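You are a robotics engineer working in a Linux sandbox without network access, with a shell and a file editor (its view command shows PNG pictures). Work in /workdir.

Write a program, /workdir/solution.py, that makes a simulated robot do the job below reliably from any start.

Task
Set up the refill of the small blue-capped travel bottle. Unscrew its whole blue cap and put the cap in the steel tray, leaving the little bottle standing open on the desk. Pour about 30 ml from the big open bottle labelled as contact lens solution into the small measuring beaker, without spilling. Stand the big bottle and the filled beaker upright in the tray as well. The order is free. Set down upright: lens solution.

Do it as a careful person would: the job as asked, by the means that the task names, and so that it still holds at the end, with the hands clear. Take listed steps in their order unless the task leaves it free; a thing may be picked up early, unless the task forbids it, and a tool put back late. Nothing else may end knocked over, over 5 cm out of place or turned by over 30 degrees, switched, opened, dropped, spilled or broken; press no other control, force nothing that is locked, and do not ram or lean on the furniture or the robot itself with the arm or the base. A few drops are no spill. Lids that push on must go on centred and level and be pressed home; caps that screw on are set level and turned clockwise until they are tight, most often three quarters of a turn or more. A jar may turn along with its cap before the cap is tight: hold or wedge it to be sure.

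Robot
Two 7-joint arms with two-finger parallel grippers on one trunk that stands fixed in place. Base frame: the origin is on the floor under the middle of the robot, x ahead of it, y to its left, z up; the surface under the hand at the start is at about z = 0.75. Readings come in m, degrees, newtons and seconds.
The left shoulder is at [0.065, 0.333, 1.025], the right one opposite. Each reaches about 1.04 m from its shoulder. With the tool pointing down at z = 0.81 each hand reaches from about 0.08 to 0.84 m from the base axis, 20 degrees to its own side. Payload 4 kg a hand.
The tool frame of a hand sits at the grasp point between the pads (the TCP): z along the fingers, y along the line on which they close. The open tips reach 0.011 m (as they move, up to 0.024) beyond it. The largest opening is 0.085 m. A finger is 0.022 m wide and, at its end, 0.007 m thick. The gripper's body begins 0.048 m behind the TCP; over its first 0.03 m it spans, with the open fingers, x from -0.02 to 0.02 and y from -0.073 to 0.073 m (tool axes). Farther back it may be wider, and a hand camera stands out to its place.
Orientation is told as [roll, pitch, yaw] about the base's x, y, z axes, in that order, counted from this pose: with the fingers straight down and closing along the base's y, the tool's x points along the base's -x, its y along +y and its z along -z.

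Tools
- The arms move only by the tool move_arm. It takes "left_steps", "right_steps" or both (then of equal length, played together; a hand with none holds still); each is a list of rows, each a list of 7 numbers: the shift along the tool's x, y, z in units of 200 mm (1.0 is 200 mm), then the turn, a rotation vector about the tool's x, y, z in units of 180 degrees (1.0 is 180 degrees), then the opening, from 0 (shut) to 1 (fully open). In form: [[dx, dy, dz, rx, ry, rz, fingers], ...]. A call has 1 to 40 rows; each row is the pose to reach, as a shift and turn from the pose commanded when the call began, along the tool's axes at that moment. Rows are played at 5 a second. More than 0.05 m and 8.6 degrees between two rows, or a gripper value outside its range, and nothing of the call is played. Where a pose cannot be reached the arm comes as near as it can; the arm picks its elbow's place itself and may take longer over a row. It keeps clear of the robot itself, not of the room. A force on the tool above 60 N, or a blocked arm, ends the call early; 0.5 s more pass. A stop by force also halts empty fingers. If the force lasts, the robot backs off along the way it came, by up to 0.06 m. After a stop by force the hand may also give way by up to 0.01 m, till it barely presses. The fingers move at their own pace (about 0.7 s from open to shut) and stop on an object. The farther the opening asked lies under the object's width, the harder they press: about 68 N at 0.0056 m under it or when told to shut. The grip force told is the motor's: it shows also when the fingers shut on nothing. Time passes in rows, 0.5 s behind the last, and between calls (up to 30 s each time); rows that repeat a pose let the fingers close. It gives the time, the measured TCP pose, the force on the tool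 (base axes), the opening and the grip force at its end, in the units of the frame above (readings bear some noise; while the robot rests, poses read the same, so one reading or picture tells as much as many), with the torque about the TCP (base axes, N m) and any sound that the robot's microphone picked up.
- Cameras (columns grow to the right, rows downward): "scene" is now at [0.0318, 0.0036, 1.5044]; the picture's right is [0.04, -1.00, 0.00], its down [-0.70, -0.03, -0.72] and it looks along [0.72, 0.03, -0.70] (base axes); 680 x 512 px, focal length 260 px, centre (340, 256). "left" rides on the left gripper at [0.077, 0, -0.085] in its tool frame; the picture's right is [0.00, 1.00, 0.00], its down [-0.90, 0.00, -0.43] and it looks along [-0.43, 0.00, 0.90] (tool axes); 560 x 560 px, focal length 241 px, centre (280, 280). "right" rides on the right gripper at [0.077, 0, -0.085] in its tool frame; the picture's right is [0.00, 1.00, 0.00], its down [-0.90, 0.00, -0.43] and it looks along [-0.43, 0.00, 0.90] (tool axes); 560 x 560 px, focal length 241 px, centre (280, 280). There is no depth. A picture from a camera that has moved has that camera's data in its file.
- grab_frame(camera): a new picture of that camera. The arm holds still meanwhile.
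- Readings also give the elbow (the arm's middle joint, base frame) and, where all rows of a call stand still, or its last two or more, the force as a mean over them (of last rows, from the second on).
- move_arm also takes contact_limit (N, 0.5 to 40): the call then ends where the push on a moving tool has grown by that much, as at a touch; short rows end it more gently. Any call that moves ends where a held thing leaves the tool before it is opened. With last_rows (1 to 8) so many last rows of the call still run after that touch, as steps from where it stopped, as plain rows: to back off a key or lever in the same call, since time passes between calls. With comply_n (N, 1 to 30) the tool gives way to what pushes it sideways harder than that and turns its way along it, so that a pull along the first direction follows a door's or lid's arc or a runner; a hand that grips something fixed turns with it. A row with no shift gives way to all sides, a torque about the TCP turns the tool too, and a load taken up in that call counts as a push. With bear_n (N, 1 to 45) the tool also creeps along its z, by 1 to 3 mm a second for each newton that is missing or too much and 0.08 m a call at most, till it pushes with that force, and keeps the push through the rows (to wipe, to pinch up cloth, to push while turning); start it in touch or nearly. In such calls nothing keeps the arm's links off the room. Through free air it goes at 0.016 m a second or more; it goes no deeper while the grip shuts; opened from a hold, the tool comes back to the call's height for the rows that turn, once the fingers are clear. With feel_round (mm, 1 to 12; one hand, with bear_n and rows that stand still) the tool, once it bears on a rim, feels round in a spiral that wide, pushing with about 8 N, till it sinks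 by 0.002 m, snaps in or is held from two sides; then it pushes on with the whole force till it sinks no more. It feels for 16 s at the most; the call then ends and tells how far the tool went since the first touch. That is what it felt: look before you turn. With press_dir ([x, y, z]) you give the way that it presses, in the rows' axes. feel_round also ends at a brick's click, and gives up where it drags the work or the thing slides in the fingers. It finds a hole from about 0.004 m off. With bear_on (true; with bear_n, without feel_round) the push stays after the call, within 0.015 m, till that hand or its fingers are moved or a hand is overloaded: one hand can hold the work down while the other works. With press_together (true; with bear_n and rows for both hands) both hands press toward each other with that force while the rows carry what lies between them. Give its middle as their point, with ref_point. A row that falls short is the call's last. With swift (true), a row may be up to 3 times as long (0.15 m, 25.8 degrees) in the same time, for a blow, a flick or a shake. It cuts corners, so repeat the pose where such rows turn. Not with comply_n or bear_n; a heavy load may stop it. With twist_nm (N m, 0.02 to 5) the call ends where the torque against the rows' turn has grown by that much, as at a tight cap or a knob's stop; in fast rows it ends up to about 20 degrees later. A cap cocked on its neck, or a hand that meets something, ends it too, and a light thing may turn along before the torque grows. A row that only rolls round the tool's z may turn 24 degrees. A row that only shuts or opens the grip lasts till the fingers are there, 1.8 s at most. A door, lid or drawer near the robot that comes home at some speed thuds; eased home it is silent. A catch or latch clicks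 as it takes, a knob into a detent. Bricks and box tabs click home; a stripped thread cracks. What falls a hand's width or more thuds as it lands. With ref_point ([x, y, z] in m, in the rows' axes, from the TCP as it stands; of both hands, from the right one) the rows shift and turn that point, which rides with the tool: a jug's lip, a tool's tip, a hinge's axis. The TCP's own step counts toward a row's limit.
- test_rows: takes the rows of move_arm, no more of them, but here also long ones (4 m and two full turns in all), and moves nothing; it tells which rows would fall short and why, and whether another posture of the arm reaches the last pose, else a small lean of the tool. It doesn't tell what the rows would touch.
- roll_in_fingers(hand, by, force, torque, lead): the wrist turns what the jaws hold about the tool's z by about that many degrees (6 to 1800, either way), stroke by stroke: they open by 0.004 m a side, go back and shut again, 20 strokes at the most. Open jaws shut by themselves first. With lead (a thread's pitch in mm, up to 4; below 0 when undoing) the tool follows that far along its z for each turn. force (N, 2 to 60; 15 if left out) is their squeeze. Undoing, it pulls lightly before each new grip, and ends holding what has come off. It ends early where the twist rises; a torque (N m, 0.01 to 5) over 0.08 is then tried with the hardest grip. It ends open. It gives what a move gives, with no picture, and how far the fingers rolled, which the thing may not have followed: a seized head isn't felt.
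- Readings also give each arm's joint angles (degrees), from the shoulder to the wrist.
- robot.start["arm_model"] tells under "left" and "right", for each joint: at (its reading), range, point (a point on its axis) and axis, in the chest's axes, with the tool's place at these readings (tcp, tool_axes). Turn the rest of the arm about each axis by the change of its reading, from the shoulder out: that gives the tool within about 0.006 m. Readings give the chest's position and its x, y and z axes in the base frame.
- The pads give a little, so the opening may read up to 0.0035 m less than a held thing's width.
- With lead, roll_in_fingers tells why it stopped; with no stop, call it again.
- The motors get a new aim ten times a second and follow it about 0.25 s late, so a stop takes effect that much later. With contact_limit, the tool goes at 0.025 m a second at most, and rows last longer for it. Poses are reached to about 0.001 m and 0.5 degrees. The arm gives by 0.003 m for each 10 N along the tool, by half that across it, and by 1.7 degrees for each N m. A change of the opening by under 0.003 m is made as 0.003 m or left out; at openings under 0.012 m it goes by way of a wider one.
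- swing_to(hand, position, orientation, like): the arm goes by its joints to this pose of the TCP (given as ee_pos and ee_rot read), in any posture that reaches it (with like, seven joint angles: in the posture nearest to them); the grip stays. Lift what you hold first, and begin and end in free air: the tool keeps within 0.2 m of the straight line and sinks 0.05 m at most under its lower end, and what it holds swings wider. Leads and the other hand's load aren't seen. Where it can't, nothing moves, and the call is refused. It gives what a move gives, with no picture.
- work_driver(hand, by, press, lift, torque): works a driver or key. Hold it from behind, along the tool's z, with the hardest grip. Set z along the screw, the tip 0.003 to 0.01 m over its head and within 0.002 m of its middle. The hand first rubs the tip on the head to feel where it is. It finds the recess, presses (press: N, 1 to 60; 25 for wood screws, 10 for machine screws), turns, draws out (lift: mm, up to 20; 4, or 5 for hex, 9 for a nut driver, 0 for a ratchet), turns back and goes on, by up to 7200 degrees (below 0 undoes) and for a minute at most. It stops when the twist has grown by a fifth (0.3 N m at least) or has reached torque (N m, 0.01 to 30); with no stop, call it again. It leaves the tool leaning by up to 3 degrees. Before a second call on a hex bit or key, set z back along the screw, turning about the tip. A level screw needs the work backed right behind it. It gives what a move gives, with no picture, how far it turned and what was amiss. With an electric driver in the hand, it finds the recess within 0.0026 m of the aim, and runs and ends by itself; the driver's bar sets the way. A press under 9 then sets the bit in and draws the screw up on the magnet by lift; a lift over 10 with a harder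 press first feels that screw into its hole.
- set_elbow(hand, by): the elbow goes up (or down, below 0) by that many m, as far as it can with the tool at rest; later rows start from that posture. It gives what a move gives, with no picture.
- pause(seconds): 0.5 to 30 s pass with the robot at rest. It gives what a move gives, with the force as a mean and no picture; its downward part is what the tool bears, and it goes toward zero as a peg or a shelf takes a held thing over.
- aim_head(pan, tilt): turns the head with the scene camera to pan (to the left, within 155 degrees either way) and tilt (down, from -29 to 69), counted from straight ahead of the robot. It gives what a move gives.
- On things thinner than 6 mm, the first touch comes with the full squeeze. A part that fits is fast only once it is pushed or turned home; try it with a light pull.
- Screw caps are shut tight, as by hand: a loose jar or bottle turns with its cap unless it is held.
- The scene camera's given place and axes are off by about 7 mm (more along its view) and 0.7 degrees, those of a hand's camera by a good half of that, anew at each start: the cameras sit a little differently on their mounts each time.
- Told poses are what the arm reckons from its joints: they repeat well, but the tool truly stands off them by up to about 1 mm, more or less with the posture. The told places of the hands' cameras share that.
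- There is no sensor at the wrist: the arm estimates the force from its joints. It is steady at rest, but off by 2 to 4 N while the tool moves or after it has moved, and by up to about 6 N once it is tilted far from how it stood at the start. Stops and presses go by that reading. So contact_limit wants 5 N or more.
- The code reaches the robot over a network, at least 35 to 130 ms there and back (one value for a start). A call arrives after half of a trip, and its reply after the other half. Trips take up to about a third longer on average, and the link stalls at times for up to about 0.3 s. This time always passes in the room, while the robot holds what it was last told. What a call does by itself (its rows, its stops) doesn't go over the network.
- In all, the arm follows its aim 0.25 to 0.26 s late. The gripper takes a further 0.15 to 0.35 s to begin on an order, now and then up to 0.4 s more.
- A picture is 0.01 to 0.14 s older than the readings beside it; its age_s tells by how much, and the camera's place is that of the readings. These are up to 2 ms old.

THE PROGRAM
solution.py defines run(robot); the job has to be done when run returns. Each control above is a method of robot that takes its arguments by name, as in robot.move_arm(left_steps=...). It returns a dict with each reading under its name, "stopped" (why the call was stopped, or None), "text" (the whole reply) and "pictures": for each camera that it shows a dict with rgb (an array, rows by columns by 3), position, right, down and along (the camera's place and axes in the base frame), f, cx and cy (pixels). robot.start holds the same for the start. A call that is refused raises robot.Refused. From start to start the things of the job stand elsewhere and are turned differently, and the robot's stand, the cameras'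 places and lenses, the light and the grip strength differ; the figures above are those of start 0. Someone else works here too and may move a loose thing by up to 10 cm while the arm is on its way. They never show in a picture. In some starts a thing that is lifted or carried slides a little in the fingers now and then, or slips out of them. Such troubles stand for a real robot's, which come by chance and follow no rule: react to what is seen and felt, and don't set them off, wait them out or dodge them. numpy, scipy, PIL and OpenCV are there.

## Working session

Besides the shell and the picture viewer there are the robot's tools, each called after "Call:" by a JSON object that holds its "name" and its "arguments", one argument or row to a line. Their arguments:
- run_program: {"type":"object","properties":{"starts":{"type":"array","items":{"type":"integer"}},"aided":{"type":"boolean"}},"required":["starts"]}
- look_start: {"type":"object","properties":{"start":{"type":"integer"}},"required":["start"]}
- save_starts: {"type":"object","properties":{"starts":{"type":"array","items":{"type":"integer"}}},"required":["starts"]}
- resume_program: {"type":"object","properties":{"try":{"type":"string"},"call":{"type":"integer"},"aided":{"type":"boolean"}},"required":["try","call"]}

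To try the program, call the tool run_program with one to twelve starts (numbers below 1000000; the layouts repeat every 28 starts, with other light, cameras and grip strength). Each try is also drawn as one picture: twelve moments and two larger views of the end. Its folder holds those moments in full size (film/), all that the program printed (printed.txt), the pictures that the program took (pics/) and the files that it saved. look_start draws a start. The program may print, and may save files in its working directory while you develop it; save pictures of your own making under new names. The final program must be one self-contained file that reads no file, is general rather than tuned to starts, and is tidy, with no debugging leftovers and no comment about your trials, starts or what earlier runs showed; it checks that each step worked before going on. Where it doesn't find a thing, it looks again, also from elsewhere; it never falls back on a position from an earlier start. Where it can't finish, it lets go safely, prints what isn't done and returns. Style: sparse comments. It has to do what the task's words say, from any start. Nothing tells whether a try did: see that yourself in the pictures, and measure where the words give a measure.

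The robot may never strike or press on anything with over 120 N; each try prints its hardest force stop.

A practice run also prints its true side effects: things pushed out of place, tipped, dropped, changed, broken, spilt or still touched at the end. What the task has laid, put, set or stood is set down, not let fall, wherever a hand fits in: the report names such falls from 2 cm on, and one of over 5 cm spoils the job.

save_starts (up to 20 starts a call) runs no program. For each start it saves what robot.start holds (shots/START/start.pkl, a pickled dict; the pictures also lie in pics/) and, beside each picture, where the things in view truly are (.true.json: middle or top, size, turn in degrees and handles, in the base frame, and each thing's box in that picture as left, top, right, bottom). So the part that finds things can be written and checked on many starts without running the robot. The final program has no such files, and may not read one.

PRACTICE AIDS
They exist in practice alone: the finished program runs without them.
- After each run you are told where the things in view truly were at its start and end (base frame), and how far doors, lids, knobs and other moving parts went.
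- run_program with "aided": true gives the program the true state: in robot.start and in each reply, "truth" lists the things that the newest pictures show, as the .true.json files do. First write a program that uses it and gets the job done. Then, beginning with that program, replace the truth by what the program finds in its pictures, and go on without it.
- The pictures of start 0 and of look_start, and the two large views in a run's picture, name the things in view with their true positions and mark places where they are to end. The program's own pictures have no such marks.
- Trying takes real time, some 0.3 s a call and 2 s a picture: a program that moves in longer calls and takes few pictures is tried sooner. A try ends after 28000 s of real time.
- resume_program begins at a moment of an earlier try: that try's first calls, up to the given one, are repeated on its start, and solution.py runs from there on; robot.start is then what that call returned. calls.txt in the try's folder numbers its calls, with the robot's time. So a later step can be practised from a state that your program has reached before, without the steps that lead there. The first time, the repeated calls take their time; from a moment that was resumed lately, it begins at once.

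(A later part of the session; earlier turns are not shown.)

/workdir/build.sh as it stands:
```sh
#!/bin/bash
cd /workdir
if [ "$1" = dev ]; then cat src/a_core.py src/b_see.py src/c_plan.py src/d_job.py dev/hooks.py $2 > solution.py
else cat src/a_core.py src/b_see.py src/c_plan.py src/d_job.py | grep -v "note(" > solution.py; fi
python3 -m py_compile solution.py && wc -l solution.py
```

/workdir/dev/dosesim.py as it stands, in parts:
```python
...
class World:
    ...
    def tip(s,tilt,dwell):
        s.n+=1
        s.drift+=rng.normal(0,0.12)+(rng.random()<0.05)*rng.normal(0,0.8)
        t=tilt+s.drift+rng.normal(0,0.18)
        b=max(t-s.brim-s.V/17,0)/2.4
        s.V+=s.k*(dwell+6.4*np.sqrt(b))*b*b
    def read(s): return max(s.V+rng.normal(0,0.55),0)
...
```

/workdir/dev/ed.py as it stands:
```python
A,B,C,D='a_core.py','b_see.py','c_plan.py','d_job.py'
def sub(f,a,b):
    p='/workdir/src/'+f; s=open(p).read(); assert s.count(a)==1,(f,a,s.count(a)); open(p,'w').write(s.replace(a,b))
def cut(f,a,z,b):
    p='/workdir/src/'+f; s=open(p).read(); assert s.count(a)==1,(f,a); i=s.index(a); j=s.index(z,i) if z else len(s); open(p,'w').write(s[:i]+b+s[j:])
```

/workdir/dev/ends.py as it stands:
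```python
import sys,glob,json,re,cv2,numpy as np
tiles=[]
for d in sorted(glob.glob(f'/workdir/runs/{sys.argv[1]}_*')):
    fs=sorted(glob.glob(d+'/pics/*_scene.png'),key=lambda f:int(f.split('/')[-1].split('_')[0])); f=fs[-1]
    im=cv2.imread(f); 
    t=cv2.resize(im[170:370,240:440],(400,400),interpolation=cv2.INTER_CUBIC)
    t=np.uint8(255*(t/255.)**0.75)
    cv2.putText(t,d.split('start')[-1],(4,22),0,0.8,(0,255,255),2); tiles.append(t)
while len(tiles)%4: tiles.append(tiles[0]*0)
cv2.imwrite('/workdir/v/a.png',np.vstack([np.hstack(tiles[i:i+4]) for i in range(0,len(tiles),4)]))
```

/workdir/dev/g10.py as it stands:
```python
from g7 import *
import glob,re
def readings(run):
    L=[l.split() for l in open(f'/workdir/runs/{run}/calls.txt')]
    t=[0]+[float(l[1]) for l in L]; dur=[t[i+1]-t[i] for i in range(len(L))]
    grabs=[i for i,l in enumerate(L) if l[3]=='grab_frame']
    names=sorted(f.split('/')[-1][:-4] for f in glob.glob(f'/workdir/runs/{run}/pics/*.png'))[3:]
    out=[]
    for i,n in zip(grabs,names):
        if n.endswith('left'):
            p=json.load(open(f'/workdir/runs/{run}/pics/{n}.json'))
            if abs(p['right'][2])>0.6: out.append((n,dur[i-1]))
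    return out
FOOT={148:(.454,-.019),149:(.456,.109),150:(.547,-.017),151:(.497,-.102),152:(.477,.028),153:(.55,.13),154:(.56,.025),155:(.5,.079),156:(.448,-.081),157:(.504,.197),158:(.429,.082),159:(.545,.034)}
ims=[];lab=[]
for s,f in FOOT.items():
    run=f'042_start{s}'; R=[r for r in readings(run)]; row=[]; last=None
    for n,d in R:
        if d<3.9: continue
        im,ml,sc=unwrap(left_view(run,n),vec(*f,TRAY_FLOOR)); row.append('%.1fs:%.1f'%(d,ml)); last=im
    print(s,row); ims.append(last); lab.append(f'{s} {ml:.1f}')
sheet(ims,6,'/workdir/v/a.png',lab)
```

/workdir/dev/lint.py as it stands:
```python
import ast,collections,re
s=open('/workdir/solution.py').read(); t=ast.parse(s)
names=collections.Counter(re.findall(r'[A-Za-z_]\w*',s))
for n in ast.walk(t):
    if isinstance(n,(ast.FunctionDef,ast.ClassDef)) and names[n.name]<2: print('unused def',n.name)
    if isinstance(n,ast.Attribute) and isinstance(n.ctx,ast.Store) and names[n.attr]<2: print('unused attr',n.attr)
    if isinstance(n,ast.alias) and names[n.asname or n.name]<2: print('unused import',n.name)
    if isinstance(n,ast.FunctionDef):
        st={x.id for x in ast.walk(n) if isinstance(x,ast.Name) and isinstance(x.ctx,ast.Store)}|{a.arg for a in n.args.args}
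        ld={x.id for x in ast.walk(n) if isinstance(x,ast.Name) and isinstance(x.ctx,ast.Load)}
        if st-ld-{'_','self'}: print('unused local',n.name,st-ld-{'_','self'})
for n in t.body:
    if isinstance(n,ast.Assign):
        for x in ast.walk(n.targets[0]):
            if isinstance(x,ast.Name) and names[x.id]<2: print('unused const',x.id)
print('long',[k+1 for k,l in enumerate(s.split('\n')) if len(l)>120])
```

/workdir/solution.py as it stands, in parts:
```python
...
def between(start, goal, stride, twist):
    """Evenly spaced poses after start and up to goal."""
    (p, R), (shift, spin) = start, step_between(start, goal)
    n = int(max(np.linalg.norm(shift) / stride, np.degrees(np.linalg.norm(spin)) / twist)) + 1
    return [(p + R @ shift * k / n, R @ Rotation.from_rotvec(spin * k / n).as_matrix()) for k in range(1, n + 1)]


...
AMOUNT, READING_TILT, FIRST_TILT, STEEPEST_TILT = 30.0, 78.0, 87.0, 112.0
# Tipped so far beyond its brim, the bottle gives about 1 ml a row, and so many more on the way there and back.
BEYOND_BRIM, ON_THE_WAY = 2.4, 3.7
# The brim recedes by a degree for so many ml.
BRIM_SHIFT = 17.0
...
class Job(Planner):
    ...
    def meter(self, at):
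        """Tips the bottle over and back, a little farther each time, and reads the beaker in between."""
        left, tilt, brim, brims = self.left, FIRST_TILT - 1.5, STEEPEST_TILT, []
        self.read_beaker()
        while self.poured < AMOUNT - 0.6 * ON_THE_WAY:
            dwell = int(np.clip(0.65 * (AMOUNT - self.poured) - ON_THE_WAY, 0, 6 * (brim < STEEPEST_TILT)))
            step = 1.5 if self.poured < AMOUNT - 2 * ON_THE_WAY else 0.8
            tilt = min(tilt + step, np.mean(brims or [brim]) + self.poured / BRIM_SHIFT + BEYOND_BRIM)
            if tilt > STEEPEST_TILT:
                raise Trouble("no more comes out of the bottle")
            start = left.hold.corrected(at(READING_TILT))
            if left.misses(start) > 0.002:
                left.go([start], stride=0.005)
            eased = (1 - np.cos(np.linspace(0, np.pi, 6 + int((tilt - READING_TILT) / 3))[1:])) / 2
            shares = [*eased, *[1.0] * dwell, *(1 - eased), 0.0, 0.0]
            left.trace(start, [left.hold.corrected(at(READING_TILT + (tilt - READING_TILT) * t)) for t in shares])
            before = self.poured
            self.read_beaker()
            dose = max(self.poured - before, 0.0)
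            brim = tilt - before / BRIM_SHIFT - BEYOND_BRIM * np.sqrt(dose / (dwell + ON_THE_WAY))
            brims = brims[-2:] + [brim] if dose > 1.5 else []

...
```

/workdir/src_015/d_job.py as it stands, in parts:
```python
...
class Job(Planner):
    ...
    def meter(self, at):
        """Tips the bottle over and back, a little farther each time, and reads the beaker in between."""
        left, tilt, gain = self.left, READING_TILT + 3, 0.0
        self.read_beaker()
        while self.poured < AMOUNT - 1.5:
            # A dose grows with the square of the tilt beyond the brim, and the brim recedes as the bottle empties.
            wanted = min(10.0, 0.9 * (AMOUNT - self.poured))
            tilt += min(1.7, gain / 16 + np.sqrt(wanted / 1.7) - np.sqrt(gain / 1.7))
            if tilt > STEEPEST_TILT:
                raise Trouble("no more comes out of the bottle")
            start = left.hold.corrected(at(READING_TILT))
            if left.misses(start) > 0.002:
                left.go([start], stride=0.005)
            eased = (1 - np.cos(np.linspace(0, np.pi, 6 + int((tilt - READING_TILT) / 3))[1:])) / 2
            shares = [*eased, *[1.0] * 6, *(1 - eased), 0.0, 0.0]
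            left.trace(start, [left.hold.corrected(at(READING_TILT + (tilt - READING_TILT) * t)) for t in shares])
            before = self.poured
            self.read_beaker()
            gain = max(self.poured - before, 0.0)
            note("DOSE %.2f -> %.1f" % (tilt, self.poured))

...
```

View /workdir/runs/042_start150/film.png

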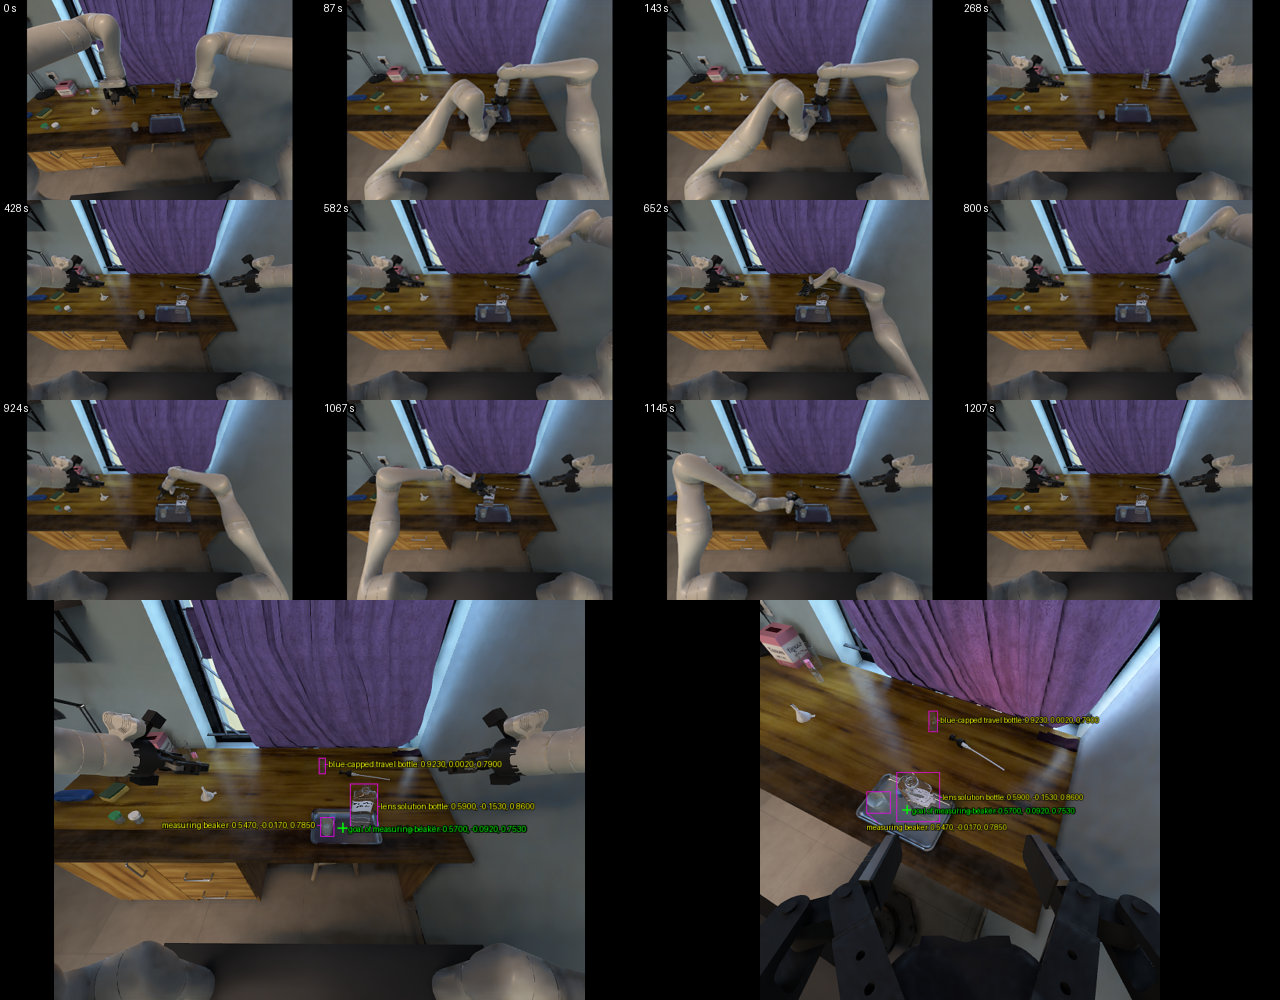

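```bash
cd /workdir/dev && python3 - <<'EOF'
from ed import *
sub(D,"BEYOND_BRIM, ON_THE_WAY = 2.4, 3.7","BEYOND_BRIM, ON_THE_WAY = 2.5, 6.0")
sub(D,"""        while self.poured < AMOUNT - 0.6 * ON_THE_WAY:
            dwell = int(np.clip(0.65 * (AMOUNT - self.poured) - ON_THE_WAY, 0, 6 * (brim < STEEPEST_TILT)))
            step = 1.5 if self.poured < AMOUNT - 2 * ON_THE_WAY else 0.8
            tilt = min(tilt + step, np.mean(brims or [brim]) + self.poured / BRIM_SHIFT + BEYOND_BRIM)
""","""        while self.poured < AMOUNT - 1.5:
            wanted = 0.55 * (AMOUNT - self.poured) + 0.5
            dwell = int(np.clip(wanted - ON_THE_WAY, 0, 6 * (brim < STEEPEST_TILT)))
            beyond = BEYOND_BRIM * np.sqrt(min(wanted / ON_THE_WAY, 1))
            step = 1.5 if wanted > ON_THE_WAY else 0.7
            tilt = min(tilt + step, np.mean(brims or [brim]) + self.poured / BRIM_SHIFT + beyond)
""")
sub(D,'''"""Tips the bottle over and back, a little farther each time, and reads the beaker in between."""''','''"""Tips the bottle over and back, each time for part of what is missing, and reads the beaker in between."""''')
EOF
cd .. && ./build.sh && python3 dev/lint.py; cd dev; cat > dosesim2.py <<'EOF'
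import sys,types,numpy as np,importlib.util
src=open('dosesim.py').read().split("def old")[0]; exec(src)
def load(p):
    spec=importlib.util.spec_from_file_location('s',p); m=importlib.util.module_from_spec(spec); spec.loader.exec_module(m); return m
for p in ('final_v5.py','../solution.py'):
    m=load(p); J=[c for c in vars(m).values() if isinstance(c,type) and hasattr(c,'meter')][0]
    for V0 in (0,16,24):
        R=[]
        for i in range(3000):
            w=World(); w.V=V0; j=types.SimpleNamespace(poured=0)
            def trace(start,rows):
                t=max(rows); w.tip(t,sum(abs(r-t)<1e-9 for r in rows)-1)
            j.left=types.SimpleNamespace(hold=types.SimpleNamespace(corrected=lambda x:x),misses=lambda x:0,trace=trace)
            def rb(): j.poured=w.read()
            j.read_beaker=rb
            J.meter(j,lambda t:t); R.append((w.V,w.n))
        R=np.array(R); print(p,V0,'mean %.1f'%R[:,0].mean(),np.percentile(R[:,0],[1,10,50,90,99]).round(1),'>33: %.3f >35: %.3f tips %.1f max %d'%((R[:,0]>33).mean(),(R[:,0]>35).mean(),R[:,1].mean(),R[:,1].max()))
EOF
python3 dosesim2.py
```

```text
1644 solution.py
unused def run
long []
final_v5.py 0 mean 30.6 [27.3 28.3 30.4 33.1 37.3] >33: 0.111 >35: 0.030 tips 7.4 max 12
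final_v5.py 16 mean 30.6 [27.3 28.2 30.2 33.1 38.1] >33: 0.108 >35: 0.029 tips 6.6 max 10
final_v5.py 24 mean 30.3 [27.2 28.1 30.  33.  36.7] >33: 0.099 >35: 0.028 tips 10.7 max 17
../solution.py 0 mean 30.0 [27.8 28.6 29.7 31.8 38. ] >33: 0.041 >35: 0.020 tips 8.0 max 12
../solution.py 16 mean 30.0 [27.8 28.5 29.6 31.7 36.9] >33: 0.039 >35: 0.015 tips 7.5 max 13
../solution.py 24 mean 30.0 [27.7 28.6 29.8 31.8 35.3] >33: 0.034 >35: 0.011 tips 12.6 max 20
```

```bash
cd /workdir && grep -n "#" solution.py; echo; grep -n "print(\|open(\|pickle\|truth\|import " solution.py; sed -n 1,30p solution.py
```

```text
22:# Hulls as upright cylinders: (shift along the thing's long side, radius, top).
23:# The travel bottle is called vial once its cap is off.
31:# What can be stood up again after a fall: how high the middle of its bottom lies then, and its tilt.
495:# Mixes of red, green and blue in which edges are looked for.
820:# For each thing: the height of a part that is not wood coloured, and the least scores from afar and from close by.
823:# The heights of the beaker's millilitre marks.
1036:# How each thing is gripped: height of the grip, how far short of its axis, opening on the way in, width.
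1047:# Where things stand for the pour: ahead and to the left of the tray's middle.
1049:# Where both hands get at a thing easily, counted in the same way.
1298:# Tipped so far beyond its brim, the bottle gives about 1 ml a row, and so many more on the way there and back.
1300:# The brim recedes by a degree for so many ml.

2:import collections
3:import copy
4:import functools
5:import itertools
6:import warnings
8:import cv2
9:import numpy as np
10:from scipy import ndimage
11:from scipy.spatial.transform import Rotation
1611:                    print("Trouble:", trouble)
1618:            print("Trouble:", trouble)
1643:        print("Not done:", what)
1644:    print(f"The beaker holds about {job.poured:.0f} ml.")
"""Sets up the refill of the travel bottle: cap off, 30 ml into the beaker, all into the tray."""
import collections
import copy
import functools
import itertools
import warnings

import cv2
import numpy as np
from scipy import ndimage
from scipy.spatial.transform import Rotation

DESK = 0.75
TRAY_FLOOR, TRAY_RIM, TRAY_HALVES = DESK + 0.003, DESK + 0.018, (0.135, 0.085)
FULL_GAP = 0.085
TRAVEL_HEIGHT = 1.06
UP = np.array([0.0, 0.0, 1.0])
TOOL_DOWN = np.diag([-1.0, 1.0, -1.0])
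HAND_CAMERA = np.array([0.077, 0.0, -0.085])
REST = np.array([-26.0, -12.0, 1.0, 116.0, -50.0, 52.0, 76.0])

# Hulls as upright cylinders: (shift along the thing's long side, radius, top).
# The travel bottle is called vial once its cap is off.
HULLS = {
    "bottle": [(-0.02, 0.025, 0.172), (0.02, 0.025, 0.172), (0.0, 0.02, 0.184), (0.0, 0.014, 0.212)],
    "beaker": [(0.0, 0.025, 0.062)],
    "travel": [(0.0, 0.014, 0.09)],
    "vial": [(0.0, 0.014, 0.08)],
    "cap": [(0.0, 0.014, 0.026)],
}
```

```bash
cd /workdir && sed -n 1304,1492p solution.py
```

```text
class Job(Planner):
    def __init__(self, robot):
        super().__init__(robot)
        self.home, self.cap_is_laid, self.poured = None, False, 0.0
        self.tries, self.troubles = collections.Counter(), (Trouble, robot.Refused)

    def rest(self, *hands):
        for hand in hands or (self.right, self.left):
            hand.reach(REST, self.room(hand))
            if hand.opening < FULL_GAP - 0.002:
                hand.fingers(FULL_GAP)

    def views_of(self, place):
        """Closer views of a place from three sides, and that of the head."""
        views, distance = [], 0.2 if "bottle" in self.scene.seen else 0.36
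        for hand, sides in ((self.left, (-30, 25)), (self.right, (15,))):
            for side in sides:
                az, routes = bearing(place - hand.chain.shoulder) + side, []
                for off, dip, more in itertools.product((0, -15, 15, -30, 30), (55, 42, 68), (0.0, 0.07, 0.15)):
                    pose = backed((vec(*place[:2], DESK), aim(az + off, dip)), distance + more)
                    routes.append(Route([raised(pose), pose], abs(off) / 30 + abs(dip - 55) / 30 + more * 12))
                route = hand.choose(routes, [(self.room(hand), FULL_GAP, False)] * 2, self.room(hand))
                if route:
                    hand.swing(route.joints[0])
                    hand.go(route.poses[1:])
                    views.append(self.scene.view(hand.name))
                    hand.go(route.poses[:1])
            self.rest(hand)
        return views + [self.scene.view("scene")]

    def survey(self):
        """Looks over the desk from rest, then from nearer by for what is missing or may have fallen."""
        self.rest()
        views = [self.scene.view(camera) for camera in CAMERAS]
        if "cap" in self.things and not self.cap_is_laid:
            self.scene.look_for_cap_on(views)
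        self.scene.survey(views)
        last_seen = [self.things[kind].foot for kind in self.scene.missing() if kind in self.things]
        for place in last_seen + [vec(x, y, DESK) for x, y in DESK_PLACES]:
            if self.scene.missing():
                self.scene.hunt(self.views_of(place))
        if not self.scene.tray:
            raise Trouble("the tray is not to be seen")
        self.scene.map_room(views)

    def take(self, route):
        """Goes in with two close looks on the way, and grips; returns the pose of the grip."""
        hand, kind = route.hand, route.kind
        opening, width = GRIPS[route.grip][2:]
        planned, grasp = self.things[kind].foot, route.poses[3]
        hand.fingers(opening)
        hand.swing(route.joints[0])
        for back in (0.12, 0.06):
            hand.go([backed(grasp, back)])
            if not self.scene.look(kind, hand.name) or np.linalg.norm(self.things[kind].foot - planned) > 0.015:
                raise Trouble(f"the {kind} is not where it was")
            grasp = grip_pose(route.grip, self.things[kind], route.az, route.dip)
        hand.go([backed(grasp, 0.05), grasp], stride=0.005, contact_limit=8)
        self.scene.doubted.add(kind)
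        hand.fingers(width - 0.007 if kind == "beaker" else 0.0)
        if abs(hand.gap - width) > 0.005:
            raise Trouble(f"the {kind} is not between the fingers")
        watched = kind in HELD_MATCHES and route.grip != "neck"
        hand.hold = Hold(gripped(route.grip, self.things[kind], route.az), grasp, opening, watched)
        self.scene.see_hold(hand)
        hand.hold.take_as_seen()
        return grasp

    def check_hold(self, hand, view=None):
        seen = self.scene.see_hold(hand, view)
        if hand.hold.has_slid():
            raise Trouble(f"the {hand.hold.thing.kind} has slid in the fingers")
        return seen

    def carry(self, hand, poses):
        """Goes through the poses, with a look at the held thing every so often."""
        for goal in poses:
            for pose in between(hand.hold.trail[-1], goal, 0.12, 50):
                hand.go([hand.hold.corrected(pose)], stride=0.015, twist=3.5)
                hand.hold.trail.append(pose)
                self.check_hold(hand)

    def set_down(self, hand, pose):
        """Lowers the held thing till it touches and opens the fingers; returns whether it was held till then."""
        for _ in range(3):
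            if not hand.move([backed(pose, up=0.008)], stride=0.005, contact_limit=8):
                hand.move([backed(pose, up=-0.01)], stride=0.002, contact_limit=8)
            if hand.pose[0][2] < pose[0][2] + 0.018 or hand.is_empty():
                break
        held = hand.holds()
        hand.fingers(hand.hold.opening)
        hand.hold = None
        return held

    def put_back(self, hand):
        """Takes the held thing back by the way it came, allowing for what it slides."""
        hold = hand.hold
        while len(hold.trail) > 1:
            if hand.misses(hold.righted(hold.trail[-1])) > 0.006:
                hand.go([hold.righted(hold.trail[-1])], stride=0.015, twist=3.5)
                self.scene.see_hold(hand)
            hold.trail.pop()
        self.set_down(hand, hold.righted(hold.trail[0]))

    def put(self, route):
        hand, kind = route.hand, route.kind
        grasp = self.take(route)
        self.carry(hand, [raised(grasp, route.poses[4][0][2])])
        if self.scene.tray_has_moved():
            raise Trouble("the tray is not where it was")
        self.carry(hand, route.poses[5:6])
        if self.scene.tray_has_moved():
            raise Trouble("the tray is not where it was")
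        held = self.set_down(hand, hand.hold.righted(route.poses[6]))
        self.things[kind] = route.goal
        self.cap_is_laid |= held and kind == "cap"
        hand.go(route.poses[7:8], stride=0.02)
        self.scene.look(kind, hand.name)
        hand.go(route.poses[8:])

    def cap_is_loose(self, pose):
        """Pulls lightly: a cap that is still on its thread draws the other hand along."""
        before, pulled = self.left.pose[0], backed(pose, 0.005)
        self.right.trace(pose, [backed(pose, 0.0025), pulled, pulled])
        loose = (before - self.left.pose[0]) @ pose[1][:, 2] < 0.0012
        if not loose:
            self.right.trace(pulled, [pose])
        return loose

    def held_foot(self, axes):
        """The foot of the bottle in the left hand, by where its top is seen; the last of the axes points down it."""
        (p, R), hold = self.left.pose, self.left.hold
        return p + R @ (hold.top + hold.offset) + axes[:, 2] * hold.thing.height

    def unscrew(self, axes):
        """The right hand turns the cap off stroke by stroke, and ends holding it."""
        right, balls, foot = self.right, self.left.balls(), self.held_foot(axes)
        room = self.room(right, ["travel"], balls[np.linalg.norm(balls[:, :3] - self.left.pose[0], axis=1) > 0.14])
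        route = right.choose([Route(unscrewing_poses(foot, axes))], [(room, 0.04, False)] * 5, self.room(right))
        if not route:
            raise Trouble("the right hand cannot get at the cap")
        right.fingers(0.045)
        right.swing(route.joints[0])
        right.go(route.poses[1:2])
        self.check_hold(self.left)
        foot = self.scene.centre_cap("right", self.held_foot(axes), axes * [-1, 1, -1])
        first, last = unscrewing_poses(foot, axes)[2:4]
        right.go([first], stride=0.005, contact_limit=8)
        rise = PITCH * STROKE / 360
        for stroke in range(1, 16):
            right.fingers(0.0)
            if abs(right.gap - 0.024) > 0.005:
                raise Trouble("the cap is not between the fingers")
            right.trace(first, between(first, backed(last, rise), 1.0, 8.0))
            if stroke > 5 and self.cap_is_loose(last):
                stopped = right.move([backed(last, 0.06)], stride=0.003, contact_limit=7)
                if not stopped or right.is_empty():
                    return
            right.fingers(0.035)
            right.go([backed(first, rise * min(stroke, 9))], twist=8)
        raise Trouble("the cap does not come off")

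    def lay_cap(self):
        right = self.right
        self.scene.tray_has_moved()
        down = self.plan_cap_down()
        if not down:
            raise Trouble("there is no room to lay the cap")
        right.hold.trail = [down.poses[3], down.poses[2]]
        right.go(down.poses[1:3] + [backed(down.poses[3], up=0.03)], stride=0.02)
        right.hold.trail.pop()
        self.cap_is_laid = self.set_down(right, down.poses[3])
        self.things["cap"] = Thing("cap", down.goal)
        right.go([backed(down.poses[3], up=0.06)], stride=0.015)
        self.scene.look("cap", "right")
        right.go(down.poses[4:])

    def uncap(self, route):
        left, right, station = self.left, self.right, route.station
        grasp = self.take(route)
        if self.home is None:
            self.home = self.things["travel"].foot
        self.carry(left, [raised(grasp, route.poses[4][0][2])] + route.poses[5:])
        if left.misses(left.hold.righted(route.poses[6])) > 0.005:
            left.go([left.hold.righted(route.poses[6])], stride=0.005, twist=3.5)
        self.unscrew(station.spin @ aim(station.az, 90))
        self.scene.kinds[-1:] = ["vial", "cap"]
        self.scene.doubted.add("vial")
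```

```bash
cd /workdir && sed -n 1574,1644p solution.py
```

```text
        """The first step that has plenty of room, else the one that has the most."""
        found = []
        for what, needs, plan, do in self.steps_left():
            if not all(map(self.scene.stands, needs)) or self.tries[what] >= 10 or found and do == self.pour:
                continue
            route = plan()
            if route:
                route.cost += 1.5 * max(self.tries[what] - 1, 0)
                found.append((route, what, do))
                if route.cost < 3.2:
                    break
        if not found and self.scene.relief is not self.scene.walls:
            self.scene.relief = self.scene.walls
            return self.next_step()
        return min(found, key=lambda step: step[0].cost, default=None)

    def get_clear(self, hand):
        """Sets down on the spot what is still held, notes where to look for what was lost, and withdraws."""
        (p, R), hold = hand.pose, hand.hold
        if hold:
            kind = hold.thing.kind
            self.things[kind] = Thing(kind, (*(p + R @ hold.foot)[:2], DESK), bearing(R @ hold.axes[:, 0]))
            if hand.holds():
                self.set_down(hand, (vec(*p[:2], hold.trail[0][0][2]), R))
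            hand.hold = None
        if hand.pose[0][2] < TRAVEL_HEIGHT - 0.02:
            hand.fingers(max(hand.opening, hand.gap + 0.025))
            hand.move([backed(hand.pose, 0.07)], stride=0.02)
            hand.move([raised(hand.pose)])

    def let_go(self):
        """Sets down what is held, if possible where it was taken, and brings both hands to rest."""
        for hand in (self.right, self.left):
            for action in [self.put_back] * hand.holds() + [self.get_clear, self.rest]:
                try:
                    action(hand)
                except self.troubles as trouble:
                    print("Trouble:", trouble)

    def attempt(self, do, *arguments):
        try:
            do(*arguments)
            return True
        except self.troubles as trouble:
            print("Trouble:", trouble)
            self.let_go()
            return False

    def prepare(self):
        self.rest()
        self.readings.update(self.robot.aim_head(pan=0, tilt=47))
        for hand in (self.left, self.right):
            self.scene.calibrate(hand)

    def work(self):
        ready = any(self.attempt(self.prepare) for _ in range(3))
        while ready and any(self.attempt(self.survey) for _ in range(3)):
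            step = self.next_step()
            if not step:
                break
            route, what, do = step
            self.tries[what] += 1
            self.attempt(do, route)


def run(robot):
    job = Job(robot)
    job.work()
    for what, *_ in job.steps_left():
        print("Not done:", what)
    print(f"The beaker holds about {job.poured:.0f} ml.")
```

```bash
cd /workdir && cp solution.py dev/final_v6.py
```

```text
(no output)
```

Call:
{"name": "run_program", "arguments": {
  "starts": [160,161,162,163,164,165,166,167,168,169,170,171]
}}

```text
start 160: the program ran to its end; ended at 409 s after 220 calls; force stops 0; side effects: none; picture: runs/043_start160/film.png
truly, at the start (base frame, m): blue-capped travel bottle middle [0.879, 0.228, 0.79], turned -80.0 degrees; steel tray top [0.52, 0.132, 0.753], turned -92.0 degrees; lens solution bottle middle [0.658, 0.165, 0.856], turned 119.0 degrees; measuring beaker middle [0.807, 0.121, 0.781], turned 163.0 degrees; steel tray middle [0.52, 0.132, 0.759], turned -90.0 degrees
truly, at the end (base frame, m): blue-capped travel bottle middle [0.881, 0.227, 0.79], turned -81.0 degrees; steel tray top [0.52, 0.132, 0.753], turned -92.0 degrees; lens solution bottle middle [0.541, 0.069, 0.86], turned 90.0 degrees; measuring beaker middle [0.5, 0.206, 0.785], turned 134.0 degrees; blue flip lid middle [0.482, 0.118, 0.776], turned to -0.0 degrees (shut 0.0, open 150.0); bottle cap middle [0.482, 0.118, 0.764], turned -148.0 degrees
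truly, parts that move: blue flip lid turns from 0 (shut) to 150 (open) degrees: -0 at the start, -0 to -0 on the way, -0 at the end; pump head slides from 0 (shut) to 13 (open) mm: -0 at the start, -0 to -0 on the way, -0 at the end; pink flip lid turns from 0 (shut) to 150 (open) degrees: -0 at the start, -0 to -0 on the way, -0 at the end
The beaker holds about 31 ml.

start 161: the program ran to its end; ended at 475 s after 231 calls; force stops 0; side effects: none; picture: runs/043_start161/film.png
truly, at the start (base frame, m): blue-capped travel bottle middle [0.829, 0.101, 0.79], turned -80.0 degrees; steel tray top [0.47, 0.005, 0.753], turned -92.0 degrees; lens solution bottle middle [0.618, 0.008, 0.856], turned -145.0 degrees; measuring beaker middle [0.557, 0.34, 0.781], turned -80.0 degrees; steel tray middle [0.47, 0.005, 0.759], turned -90.0 degrees
truly, at the end (base frame, m): blue-capped travel bottle middle [0.829, 0.101, 0.79], turned -81.0 degrees; steel tray top [0.47, 0.005, 0.753], turned -92.0 degrees; lens solution bottle middle [0.494, -0.056, 0.86], turned -90.0 degrees; measuring beaker middle [0.448, 0.082, 0.785], turned -80.0 degrees
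truly, parts that move: blue flip lid turns from 0 (shut) to 150 (open) degrees: -0 at the start, -0 to 1.8 on the way, -0 at the end; pump head slides from 0 (shut) to 13 (open) mm: -0 at the start, -0 to -0 on the way, -0 at the end; pink flip lid turns from 0 (shut) to 150 (open) degrees: -0 at the start, -0 to -0 on the way, -0 at the end
The beaker holds about 29 ml.

start 162: the program ran to its end; ended at 487 s after 245 calls; force stops 0; side effects: none; picture: runs/043_start162/film.png
truly, at the start (base frame, m): blue-capped travel bottle middle [0.83, -0.079, 0.79], turned -80.0 degrees; steel tray top [0.47, -0.176, 0.753], turned -92.0 degrees; lens solution bottle middle [0.861, -0.201, 0.856], turned 146.0 degrees; measuring beaker middle [0.517, 0.129, 0.781], turned 32.0 degrees; steel tray middle [0.47, -0.176, 0.759], turned -90.0 degrees
truly, at the end (base frame, m): blue-capped travel bottle middle [0.831, -0.078, 0.79], turned -87.0 degrees; steel tray top [0.47, -0.176, 0.753], turned -92.0 degrees; lens solution bottle middle [0.493, -0.225, 0.86], turned 94.0 degrees; measuring beaker middle [0.453, -0.106, 0.785], turned 32.0 degrees; blue flip lid middle [0.435, -0.187, 0.776], turned to -0.0 degrees (shut 0.0, open 150.0); bottle cap middle [0.435, -0.187, 0.764], turned -74.0 degrees; steel tray middle [0.47, -0.176, 0.759], turned -90.0 degrees
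truly, parts that move: blue flip lid turns from 0 (shut) to 150 (open) degrees: -0 at the start, -0 to -0 on the way, -0 at the end; pump head slides from 0 (shut) to 13 (open) mm: -0 at the start, -0 to -0 on the way, -0 at the end; pink flip lid turns from 0 (shut) to 150 (open) degrees: -0 at the start, -0 to -0 on the way, -0 at the end
The beaker holds about 29 ml.

start 163: the program ran to its end; ended at 509 s after 257 calls; force stops 0; side effects: none; picture: runs/043_start163/film.png
truly, at the start (base frame, m): blue-capped travel bottle middle [0.867, 0.095, 0.79], turned -80.0 degrees; steel tray top [0.508, 0.0, 0.753], turned -92.0 degrees; lens solution bottle middle [0.836, -0.163, 0.856], turned -126.0 degrees; measuring beaker middle [0.856, 0.028, 0.781], turned -174.0 degrees; steel tray middle [0.508, 0.0, 0.759], turned -90.0 degrees
truly, at the end (base frame, m): blue-capped travel bottle middle [0.866, 0.098, 0.79], turned -79.0 degrees; steel tray top [0.508, 0.0, 0.753], turned -92.0 degrees; lens solution bottle middle [0.536, -0.071, 0.86], turned -89.0 degrees; measuring beaker middle [0.497, 0.071, 0.785], turned 159.0 degrees
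truly, parts that move: blue flip lid turns from 0 (shut) to 150 (open) degrees: -0 at the start, -0 to 2.5 on the way, -0 at the end; pump head slides from 0 (shut) to 13 (open) mm: -0 at the start, -0 to -0 on the way, -0 at the end
Trouble: the bottle has slid in the fingers
The beaker holds about 31 ml.

start 164: the program ran to its end; ended at 534 s after 272 calls; force stops 0; side effects: none; picture: runs/043_start164/film.png
truly, at the start (base frame, m): blue-capped travel bottle middle [0.829, 0.161, 0.79], turned -80.0 degrees; steel tray top [0.47, 0.065, 0.753], turned -92.0 degrees; lens solution bottle middle [0.769, -0.011, 0.856], turned -12.0 degrees; measuring beaker middle [0.806, 0.298, 0.781], turned -122.0 degrees; steel tray middle [0.47, 0.065, 0.759], turned -90.0 degrees; funnel middle [0.65, 0.529, 0.781], turned -50.0 degrees
truly, at the end (base frame, m): blue-capped travel bottle middle [0.828, 0.161, 0.79], turned -81.0 degrees; steel tray top [0.47, 0.065, 0.753], turned -92.0 degrees; lens solution bottle middle [0.493, 0.016, 0.86], turned -92.0 degrees; measuring beaker middle [0.451, 0.147, 0.785], turned 176.0 degrees
truly, parts that move: blue flip lid turns from 0 (shut) to 150 (open) degrees: -0 at the start, -0 to 0.4 on the way, -0 at the end; pump head slides from 0 (shut) to 13 (open) mm: -0 at the start, -0 to -0 on the way, -0 at the end; pink flip lid turns from 0 (shut) to 150 (open) degrees: -0 at the start, -0 to -0 on the way, -0 at the end
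Trouble: the beaker is not where it was
The beaker holds about 30 ml.

start 165: the program ran to its end; ended at 468 s after 235 calls; force stops 0; side effects: none; picture: runs/043_start165/film.png
truly, at the start (base frame, m): blue-capped travel bottle middle [0.835, 0.045, 0.79], turned -80.0 degrees; steel tray top [0.476, -0.05, 0.753], turned -92.0 degrees; lens solution bottle middle [0.606, -0.339, 0.856], turned 79.0 degrees; measuring beaker middle [0.708, 0.111, 0.781], turned 96.0 degrees; steel tray middle [0.476, -0.05, 0.759], turned -90.0 degrees
truly, at the end (base frame, m): blue-capped travel bottle middle [0.837, 0.043, 0.79], turned -80.0 degrees; steel tray top [0.476, -0.05, 0.753], turned -92.0 degrees; lens solution bottle middle [0.498, -0.109, 0.86], turned 92.0 degrees; measuring beaker middle [0.455, 0.027, 0.785], turned 96.0 degrees
truly, parts that move: pump head slides from 0 (shut) to 13 (open) mm: -0 at the start, -0 to -0 on the way, -0 at the end; blue flip lid turns from 0 (shut) to 150 (open) degrees: -0 at the start, -0 to 2.1 on the way, -0 at the end
The beaker holds about 33 ml.

start 166: the program ran to its end; ended at 423 s after 229 calls; force stops 0; side effects: none; picture: runs/043_start166/film.png
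truly, at the start (base frame, m): blue-capped travel bottle middle [0.879, 0.219, 0.79], turned -80.0 degrees; steel tray top [0.52, 0.124, 0.753], turned -92.0 degrees; lens solution bottle middle [0.906, -0.053, 0.856], turned 146.0 degrees; measuring beaker middle [0.776, 0.226, 0.781], turned -73.0 degrees; steel tray middle [0.52, 0.124, 0.759], turned -90.0 degrees
truly, at the end (base frame, m): blue-capped travel bottle middle [0.881, 0.218, 0.79], turned -81.0 degrees; steel tray top [0.52, 0.124, 0.753], turned -92.0 degrees; lens solution bottle middle [0.548, 0.061, 0.86], turned 92.0 degrees; measuring beaker middle [0.503, 0.198, 0.785], turned -72.0 degrees
truly, parts that move: blue flip lid turns from 0 (shut) to 150 (open) degrees: -0 at the start, -0 to 0.1 on the way, -0 at the end; pump head slides from 0 (shut) to 13 (open) mm: -0 at the start, -0 to -0 on the way, -0 at the end
The beaker holds about 31 ml.

start 167: the program ran to its end; ended at 460 s after 240 calls; force stops 0; side effects: none; picture: runs/043_start167/film.png
truly, at the start (base frame, m): blue-capped travel bottle middle [0.829, 0.145, 0.79], turned -80.0 degrees; steel tray top [0.47, 0.049, 0.753], turned -92.0 degrees; lens solution bottle middle [0.821, -0.062, 0.856], turned -103.0 degrees; measuring beaker middle [0.803, 0.25, 0.781], turned -90.0 degrees; steel tray middle [0.47, 0.049, 0.759], turned -90.0 degrees; screw pump middle [0.768, -0.175, 0.767], turned 173.0 degrees
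truly, at the end (base frame, m): blue-capped travel bottle middle [0.833, 0.146, 0.79], turned -80.0 degrees; steel tray top [0.47, 0.049, 0.753], turned -92.0 degrees; lens solution bottle middle [0.491, -0.012, 0.86], turned -92.0 degrees; measuring beaker middle [0.446, 0.125, 0.785], turned -89.0 degrees
truly, parts that move: blue flip lid turns from 0 (shut) to 150 (open) degrees: -0 at the start, -0 to -0 on the way, -0 at the end; pump head slides from 0 (shut) to 13 (open) mm: -0 at the start, -0 to -0 on the way, -0 at the end
The beaker holds about 32 ml.

start 168: the program ran to its end; ended at 943 s after 499 calls; force stops 0; side effects: none; picture: runs/043_start168/film.png
truly, at the start (base frame, m): blue-capped travel bottle middle [0.829, 0.208, 0.79], turned -80.0 degrees; steel tray top [0.47, 0.112, 0.753], turned -92.0 degrees; lens solution bottle middle [0.571, -0.085, 0.856], turned 100.0 degrees; measuring beaker middle [0.77, 0.393, 0.781], turned 45.0 degrees; steel tray middle [0.47, 0.112, 0.759], turned -90.0 degrees; funnel middle [0.65, 0.529, 0.781], turned -50.0 degrees
truly, at the end (base frame, m): blue-capped travel bottle middle [0.827, 0.209, 0.79], turned -81.0 degrees; steel tray top [0.47, 0.112, 0.753], turned -92.0 degrees; lens solution bottle middle [0.495, 0.043, 0.86], turned 98.0 degrees; measuring beaker middle [0.454, 0.183, 0.785], turned 46.0 degrees
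truly, parts that move: blue flip lid turns from 0 (shut) to 150 (open) degrees: -0 at the start, -0 to 0.2 on the way, -0 at the end; pump head slides from 0 (shut) to 13 (open) mm: -0 at the start, -0 to -0 on the way, -0 at the end; pink flip lid turns from 0 (shut) to 150 (open) degrees: -0 at the start, -0 to -0 on the way, -0 at the end
Trouble: the right hand did not get there (stopped in row 3 (right hand): the held thing left the tool; the commanded pose is now the measured one)
Trouble: the bottle has slid in the fingers
Trouble: the bottle has slid in the fingers
Trouble: the bottle has slid in the fingers
Trouble: the bottle has slid in the fingers
Trouble: the bottle has slid in the fingers
The beaker holds about 31 ml.

start 169: the program ran to its end; ended at 427 s after 237 calls; force stops 0; side effects: none; picture: runs/043_start169/film.png
truly, at the start (base frame, m): blue-capped travel bottle middle [0.879, 0.154, 0.79], turned -80.0 degrees; steel tray top [0.52, 0.058, 0.753], turned -92.0 degrees; lens solution bottle middle [0.741, -0.214, 0.856], turned -1.0 degrees; measuring beaker middle [0.861, 0.011, 0.781], turned 39.0 degrees; steel tray middle [0.52, 0.058, 0.759], turned -90.0 degrees; pump head middle [0.662, -0.232, 0.764], slid to -0.0 (shut 0.0, open 0.013); screw pump middle [0.683, -0.364, 0.767], turned 8.0 degrees
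truly, at the end (base frame, m): blue-capped travel bottle middle [0.882, 0.153, 0.79], turned -81.0 degrees; steel tray top [0.52, 0.058, 0.753], turned -92.0 degrees; lens solution bottle middle [0.549, -0.006, 0.86], turned 91.0 degrees; measuring beaker middle [0.501, 0.135, 0.785], turned 10.0 degrees; screw pump middle [0.683, -0.364, 0.767], turned 8.0 degrees
truly, parts that move: pump head slides from 0 (shut) to 13 (open) mm: -0 at the start, -0 to -0 on the way, -0 at the end; blue flip lid turns from 0 (shut) to 150 (open) degrees: -0 at the start, -0 to 0.7 on the way, -0 at the end; pink flip lid turns from 0 (shut) to 150 (open) degrees: -0 at the start, -0 to -0 on the way, -0 at the end
The beaker holds about 32 ml.

start 170: the program ran to its end; ended at 570 s after 282 calls; force stops 0; side effects: none; picture: runs/043_start170/film.png
truly, at the start (base frame, m): blue-capped travel bottle middle [0.839, 0.045, 0.79], turned -80.0 degrees; steel tray top [0.48, -0.05, 0.753], turned -92.0 degrees; lens solution bottle middle [0.667, -0.009, 0.856], turned -86.0 degrees; measuring beaker middle [0.767, 0.003, 0.781], turned 61.0 degrees; steel tray middle [0.48, -0.05, 0.759], turned -90.0 degrees; screw pump middle [0.73, -0.227, 0.767], turned 172.0 degrees; pump head middle [0.749, -0.095, 0.764], slid to -0.0 (shut 0.0, open 0.013)
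truly, at the end (base frame, m): blue-capped travel bottle middle [0.84, 0.043, 0.79], turned -62.0 degrees; steel tray top [0.48, -0.05, 0.753], turned -92.0 degrees; lens solution bottle middle [0.503, -0.113, 0.86], turned -92.0 degrees; measuring beaker middle [0.461, 0.023, 0.785], turned 61.0 degrees
truly, parts that move: pump head slides from 0 (shut) to 13 (open) mm: -0 at the start, -0 to -0 on the way, -0 at the end; blue flip lid turns from 0 (shut) to 150 (open) degrees: -0 at the start, -0 to 0.1 on the way, -0 at the end; pink flip lid turns from 0 (shut) to 150 (open) degrees: -0 at the start, -0 to -0 on the way, -0 at the end
Trouble: the left hand did not get there (stopped in row 3 (left hand): the held thing left the tool; the commanded pose is now the measured one)
Trouble: the right hand did not get there (stopped in row 3 (right hand): the held thing left the tool; the commanded pose is now the measured one)
The beaker holds about 29 ml.

start 171: the program ran to its end; ended at 492 s after 258 calls; force stops 0; side effects: none; picture: runs/043_start171/film.png
truly, at the start (base frame, m): blue-capped travel bottle middle [0.879, 0.148, 0.79], turned -80.0 degrees; steel tray top [0.52, 0.052, 0.753], turned -92.0 degrees; lens solution bottle middle [0.632, -0.23, 0.856], turned 43.0 degrees; measuring beaker middle [0.812, 0.03, 0.781], turned 61.0 degrees; steel tray middle [0.52, 0.052, 0.759], turned -90.0 degrees
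truly, at the end (base frame, m): blue-capped travel bottle middle [0.882, 0.146, 0.79], turned -84.0 degrees; steel tray top [0.52, 0.052, 0.753], turned -92.0 degrees; lens solution bottle middle [0.545, -0.009, 0.86], turned 91.0 degrees; measuring beaker middle [0.501, 0.13, 0.785], turned 31.0 degrees
truly, parts that move: blue flip lid turns from 0 (shut) to 150 (open) degrees: -0 at the start, -0 to 0.3 on the way, -0 at the end; pump head slides from 0 (shut) to 13 (open) mm: -0 at the start, -0 to -0 on the way, -0 at the end
Trouble: the bottle has slid in the fingers
The beaker holds about 30 ml.
```

```bash
cd /workdir && python3 dev/ends.py 043 && cp v/a.png v/ends043.png && cd dev && sed -e 's/^FOOT=.*/FOOT={160:(.5,.206),161:(.448,.082),162:(.453,-.106),163:(.497,.071),164:(.451,.147),165:(.455,.027),166:(.503,.198),167:(.446,.125),168:(.454,.183),169:(.501,.135),170:(.461,.023),171:(.501,.13)}/' -e 's/042_/043_/' g10.py > g11.py && python3 g11.py; cmp ../solution.py final_v6.py && cmp ../solution.py ../runs/043_start171/solution.py && echo same
```

```text
160 ['4.4s:0.0', '5.6s:0.0', '6.2s:0.0', '5.9s:6.7', '6.1s:21.4', '5.2s:30.6']
161 ['4.2s:0.0', '4.6s:0.0', '5.6s:0.0', '6.2s:0.0', '6.2s:0.0', '6.5s:7.7', '6.4s:16.6', '5.7s:25.5', '5.3s:28.3', '5.3s:28.9']
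162 ['4.1s:0.0', '5.5s:0.0', '5.8s:0.0', '6.1s:0.0', '6.2s:0.0', '6.5s:0.0', '6.8s:0.0', '6.8s:2.5', '7.2s:12.9', '6.6s:20.3', '6.0s:24.9', '6.0s:28.9']
163 ['4.4s:0.0', '5.4s:0.0', '6.0s:0.0', '6.0s:0.0', '6.4s:7.7', '6.6s:18.2', '5.6s:26.6', '5.4s:27.8', '5.4s:31.2']
164 ['4.2s:0.0', '5.7s:0.0', '6.2s:0.0', '6.2s:10.3', '5.9s:23.2', '5.0s:30.1']
165 ['4.4s:0.0', '5.7s:0.0', '6.1s:0.0', '6.1s:0.0', '6.4s:3.0', '6.6s:14.5', '5.8s:26.0', '5.4s:27.8', '5.3s:32.9']
166 ['4.4s:0.0', '5.6s:0.0', '6.0s:0.0', '6.0s:11.9', '5.4s:21.4', '4.8s:28.3', '4.8s:30.6']
167 ['4.5s:0.0', '5.6s:0.0', '6.1s:0.0', '6.1s:5.1', '6.1s:17.6', '5.3s:25.5', '5.2s:27.8', '4.8s:32.4']
168 ['4.4s:0.0', '5.4s:0.0', '6.0s:0.0', '5.9s:0.0', '6.4s:5.1', '6.4s:17.6', '5.3s:20.9', '5.1s:18.7', '4.4s:18.7', '4.1s:18.7', '4.8s:18.7', '5.0s:18.2', '5.4s:18.2', '5.4s:18.2', '4.5s:18.7', '4.4s:18.2', '4.7s:18.7', '4.8s:19.2', '5.2s:24.3', '4.8s:22.0', '4.9s:22.6', '5.2s:22.6', '5.2s:23.7', '5.0s:26.6', '5.0s:26.6', '5.5s:26.6', '5.6s:26.6', '5.8s:26.0', '5.8s:27.8', '6.1s:27.8', '6.0s:28.3', '6.1s:31.2']
169 ['4.1s:0.0', '5.6s:0.0', '6.0s:0.0', '6.0s:6.1', '6.0s:19.7', '4.9s:27.8', '4.8s:32.4']
170 ['4.4s:0.0', '5.6s:0.0', '5.8s:0.0', '6.1s:0.0', '6.4s:0.0', '6.6s:0.0', '6.9s:8.2', '7.1s:19.2', '5.8s:23.7', '5.8s:28.9']
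171 ['4.5s:0.4', '5.7s:0.4', '6.0s:0.4', '6.0s:0.4', '6.4s:10.8', '6.1s:13.5', '5.8s:19.7', '5.3s:24.9', '5.3s:30.6']
same
```

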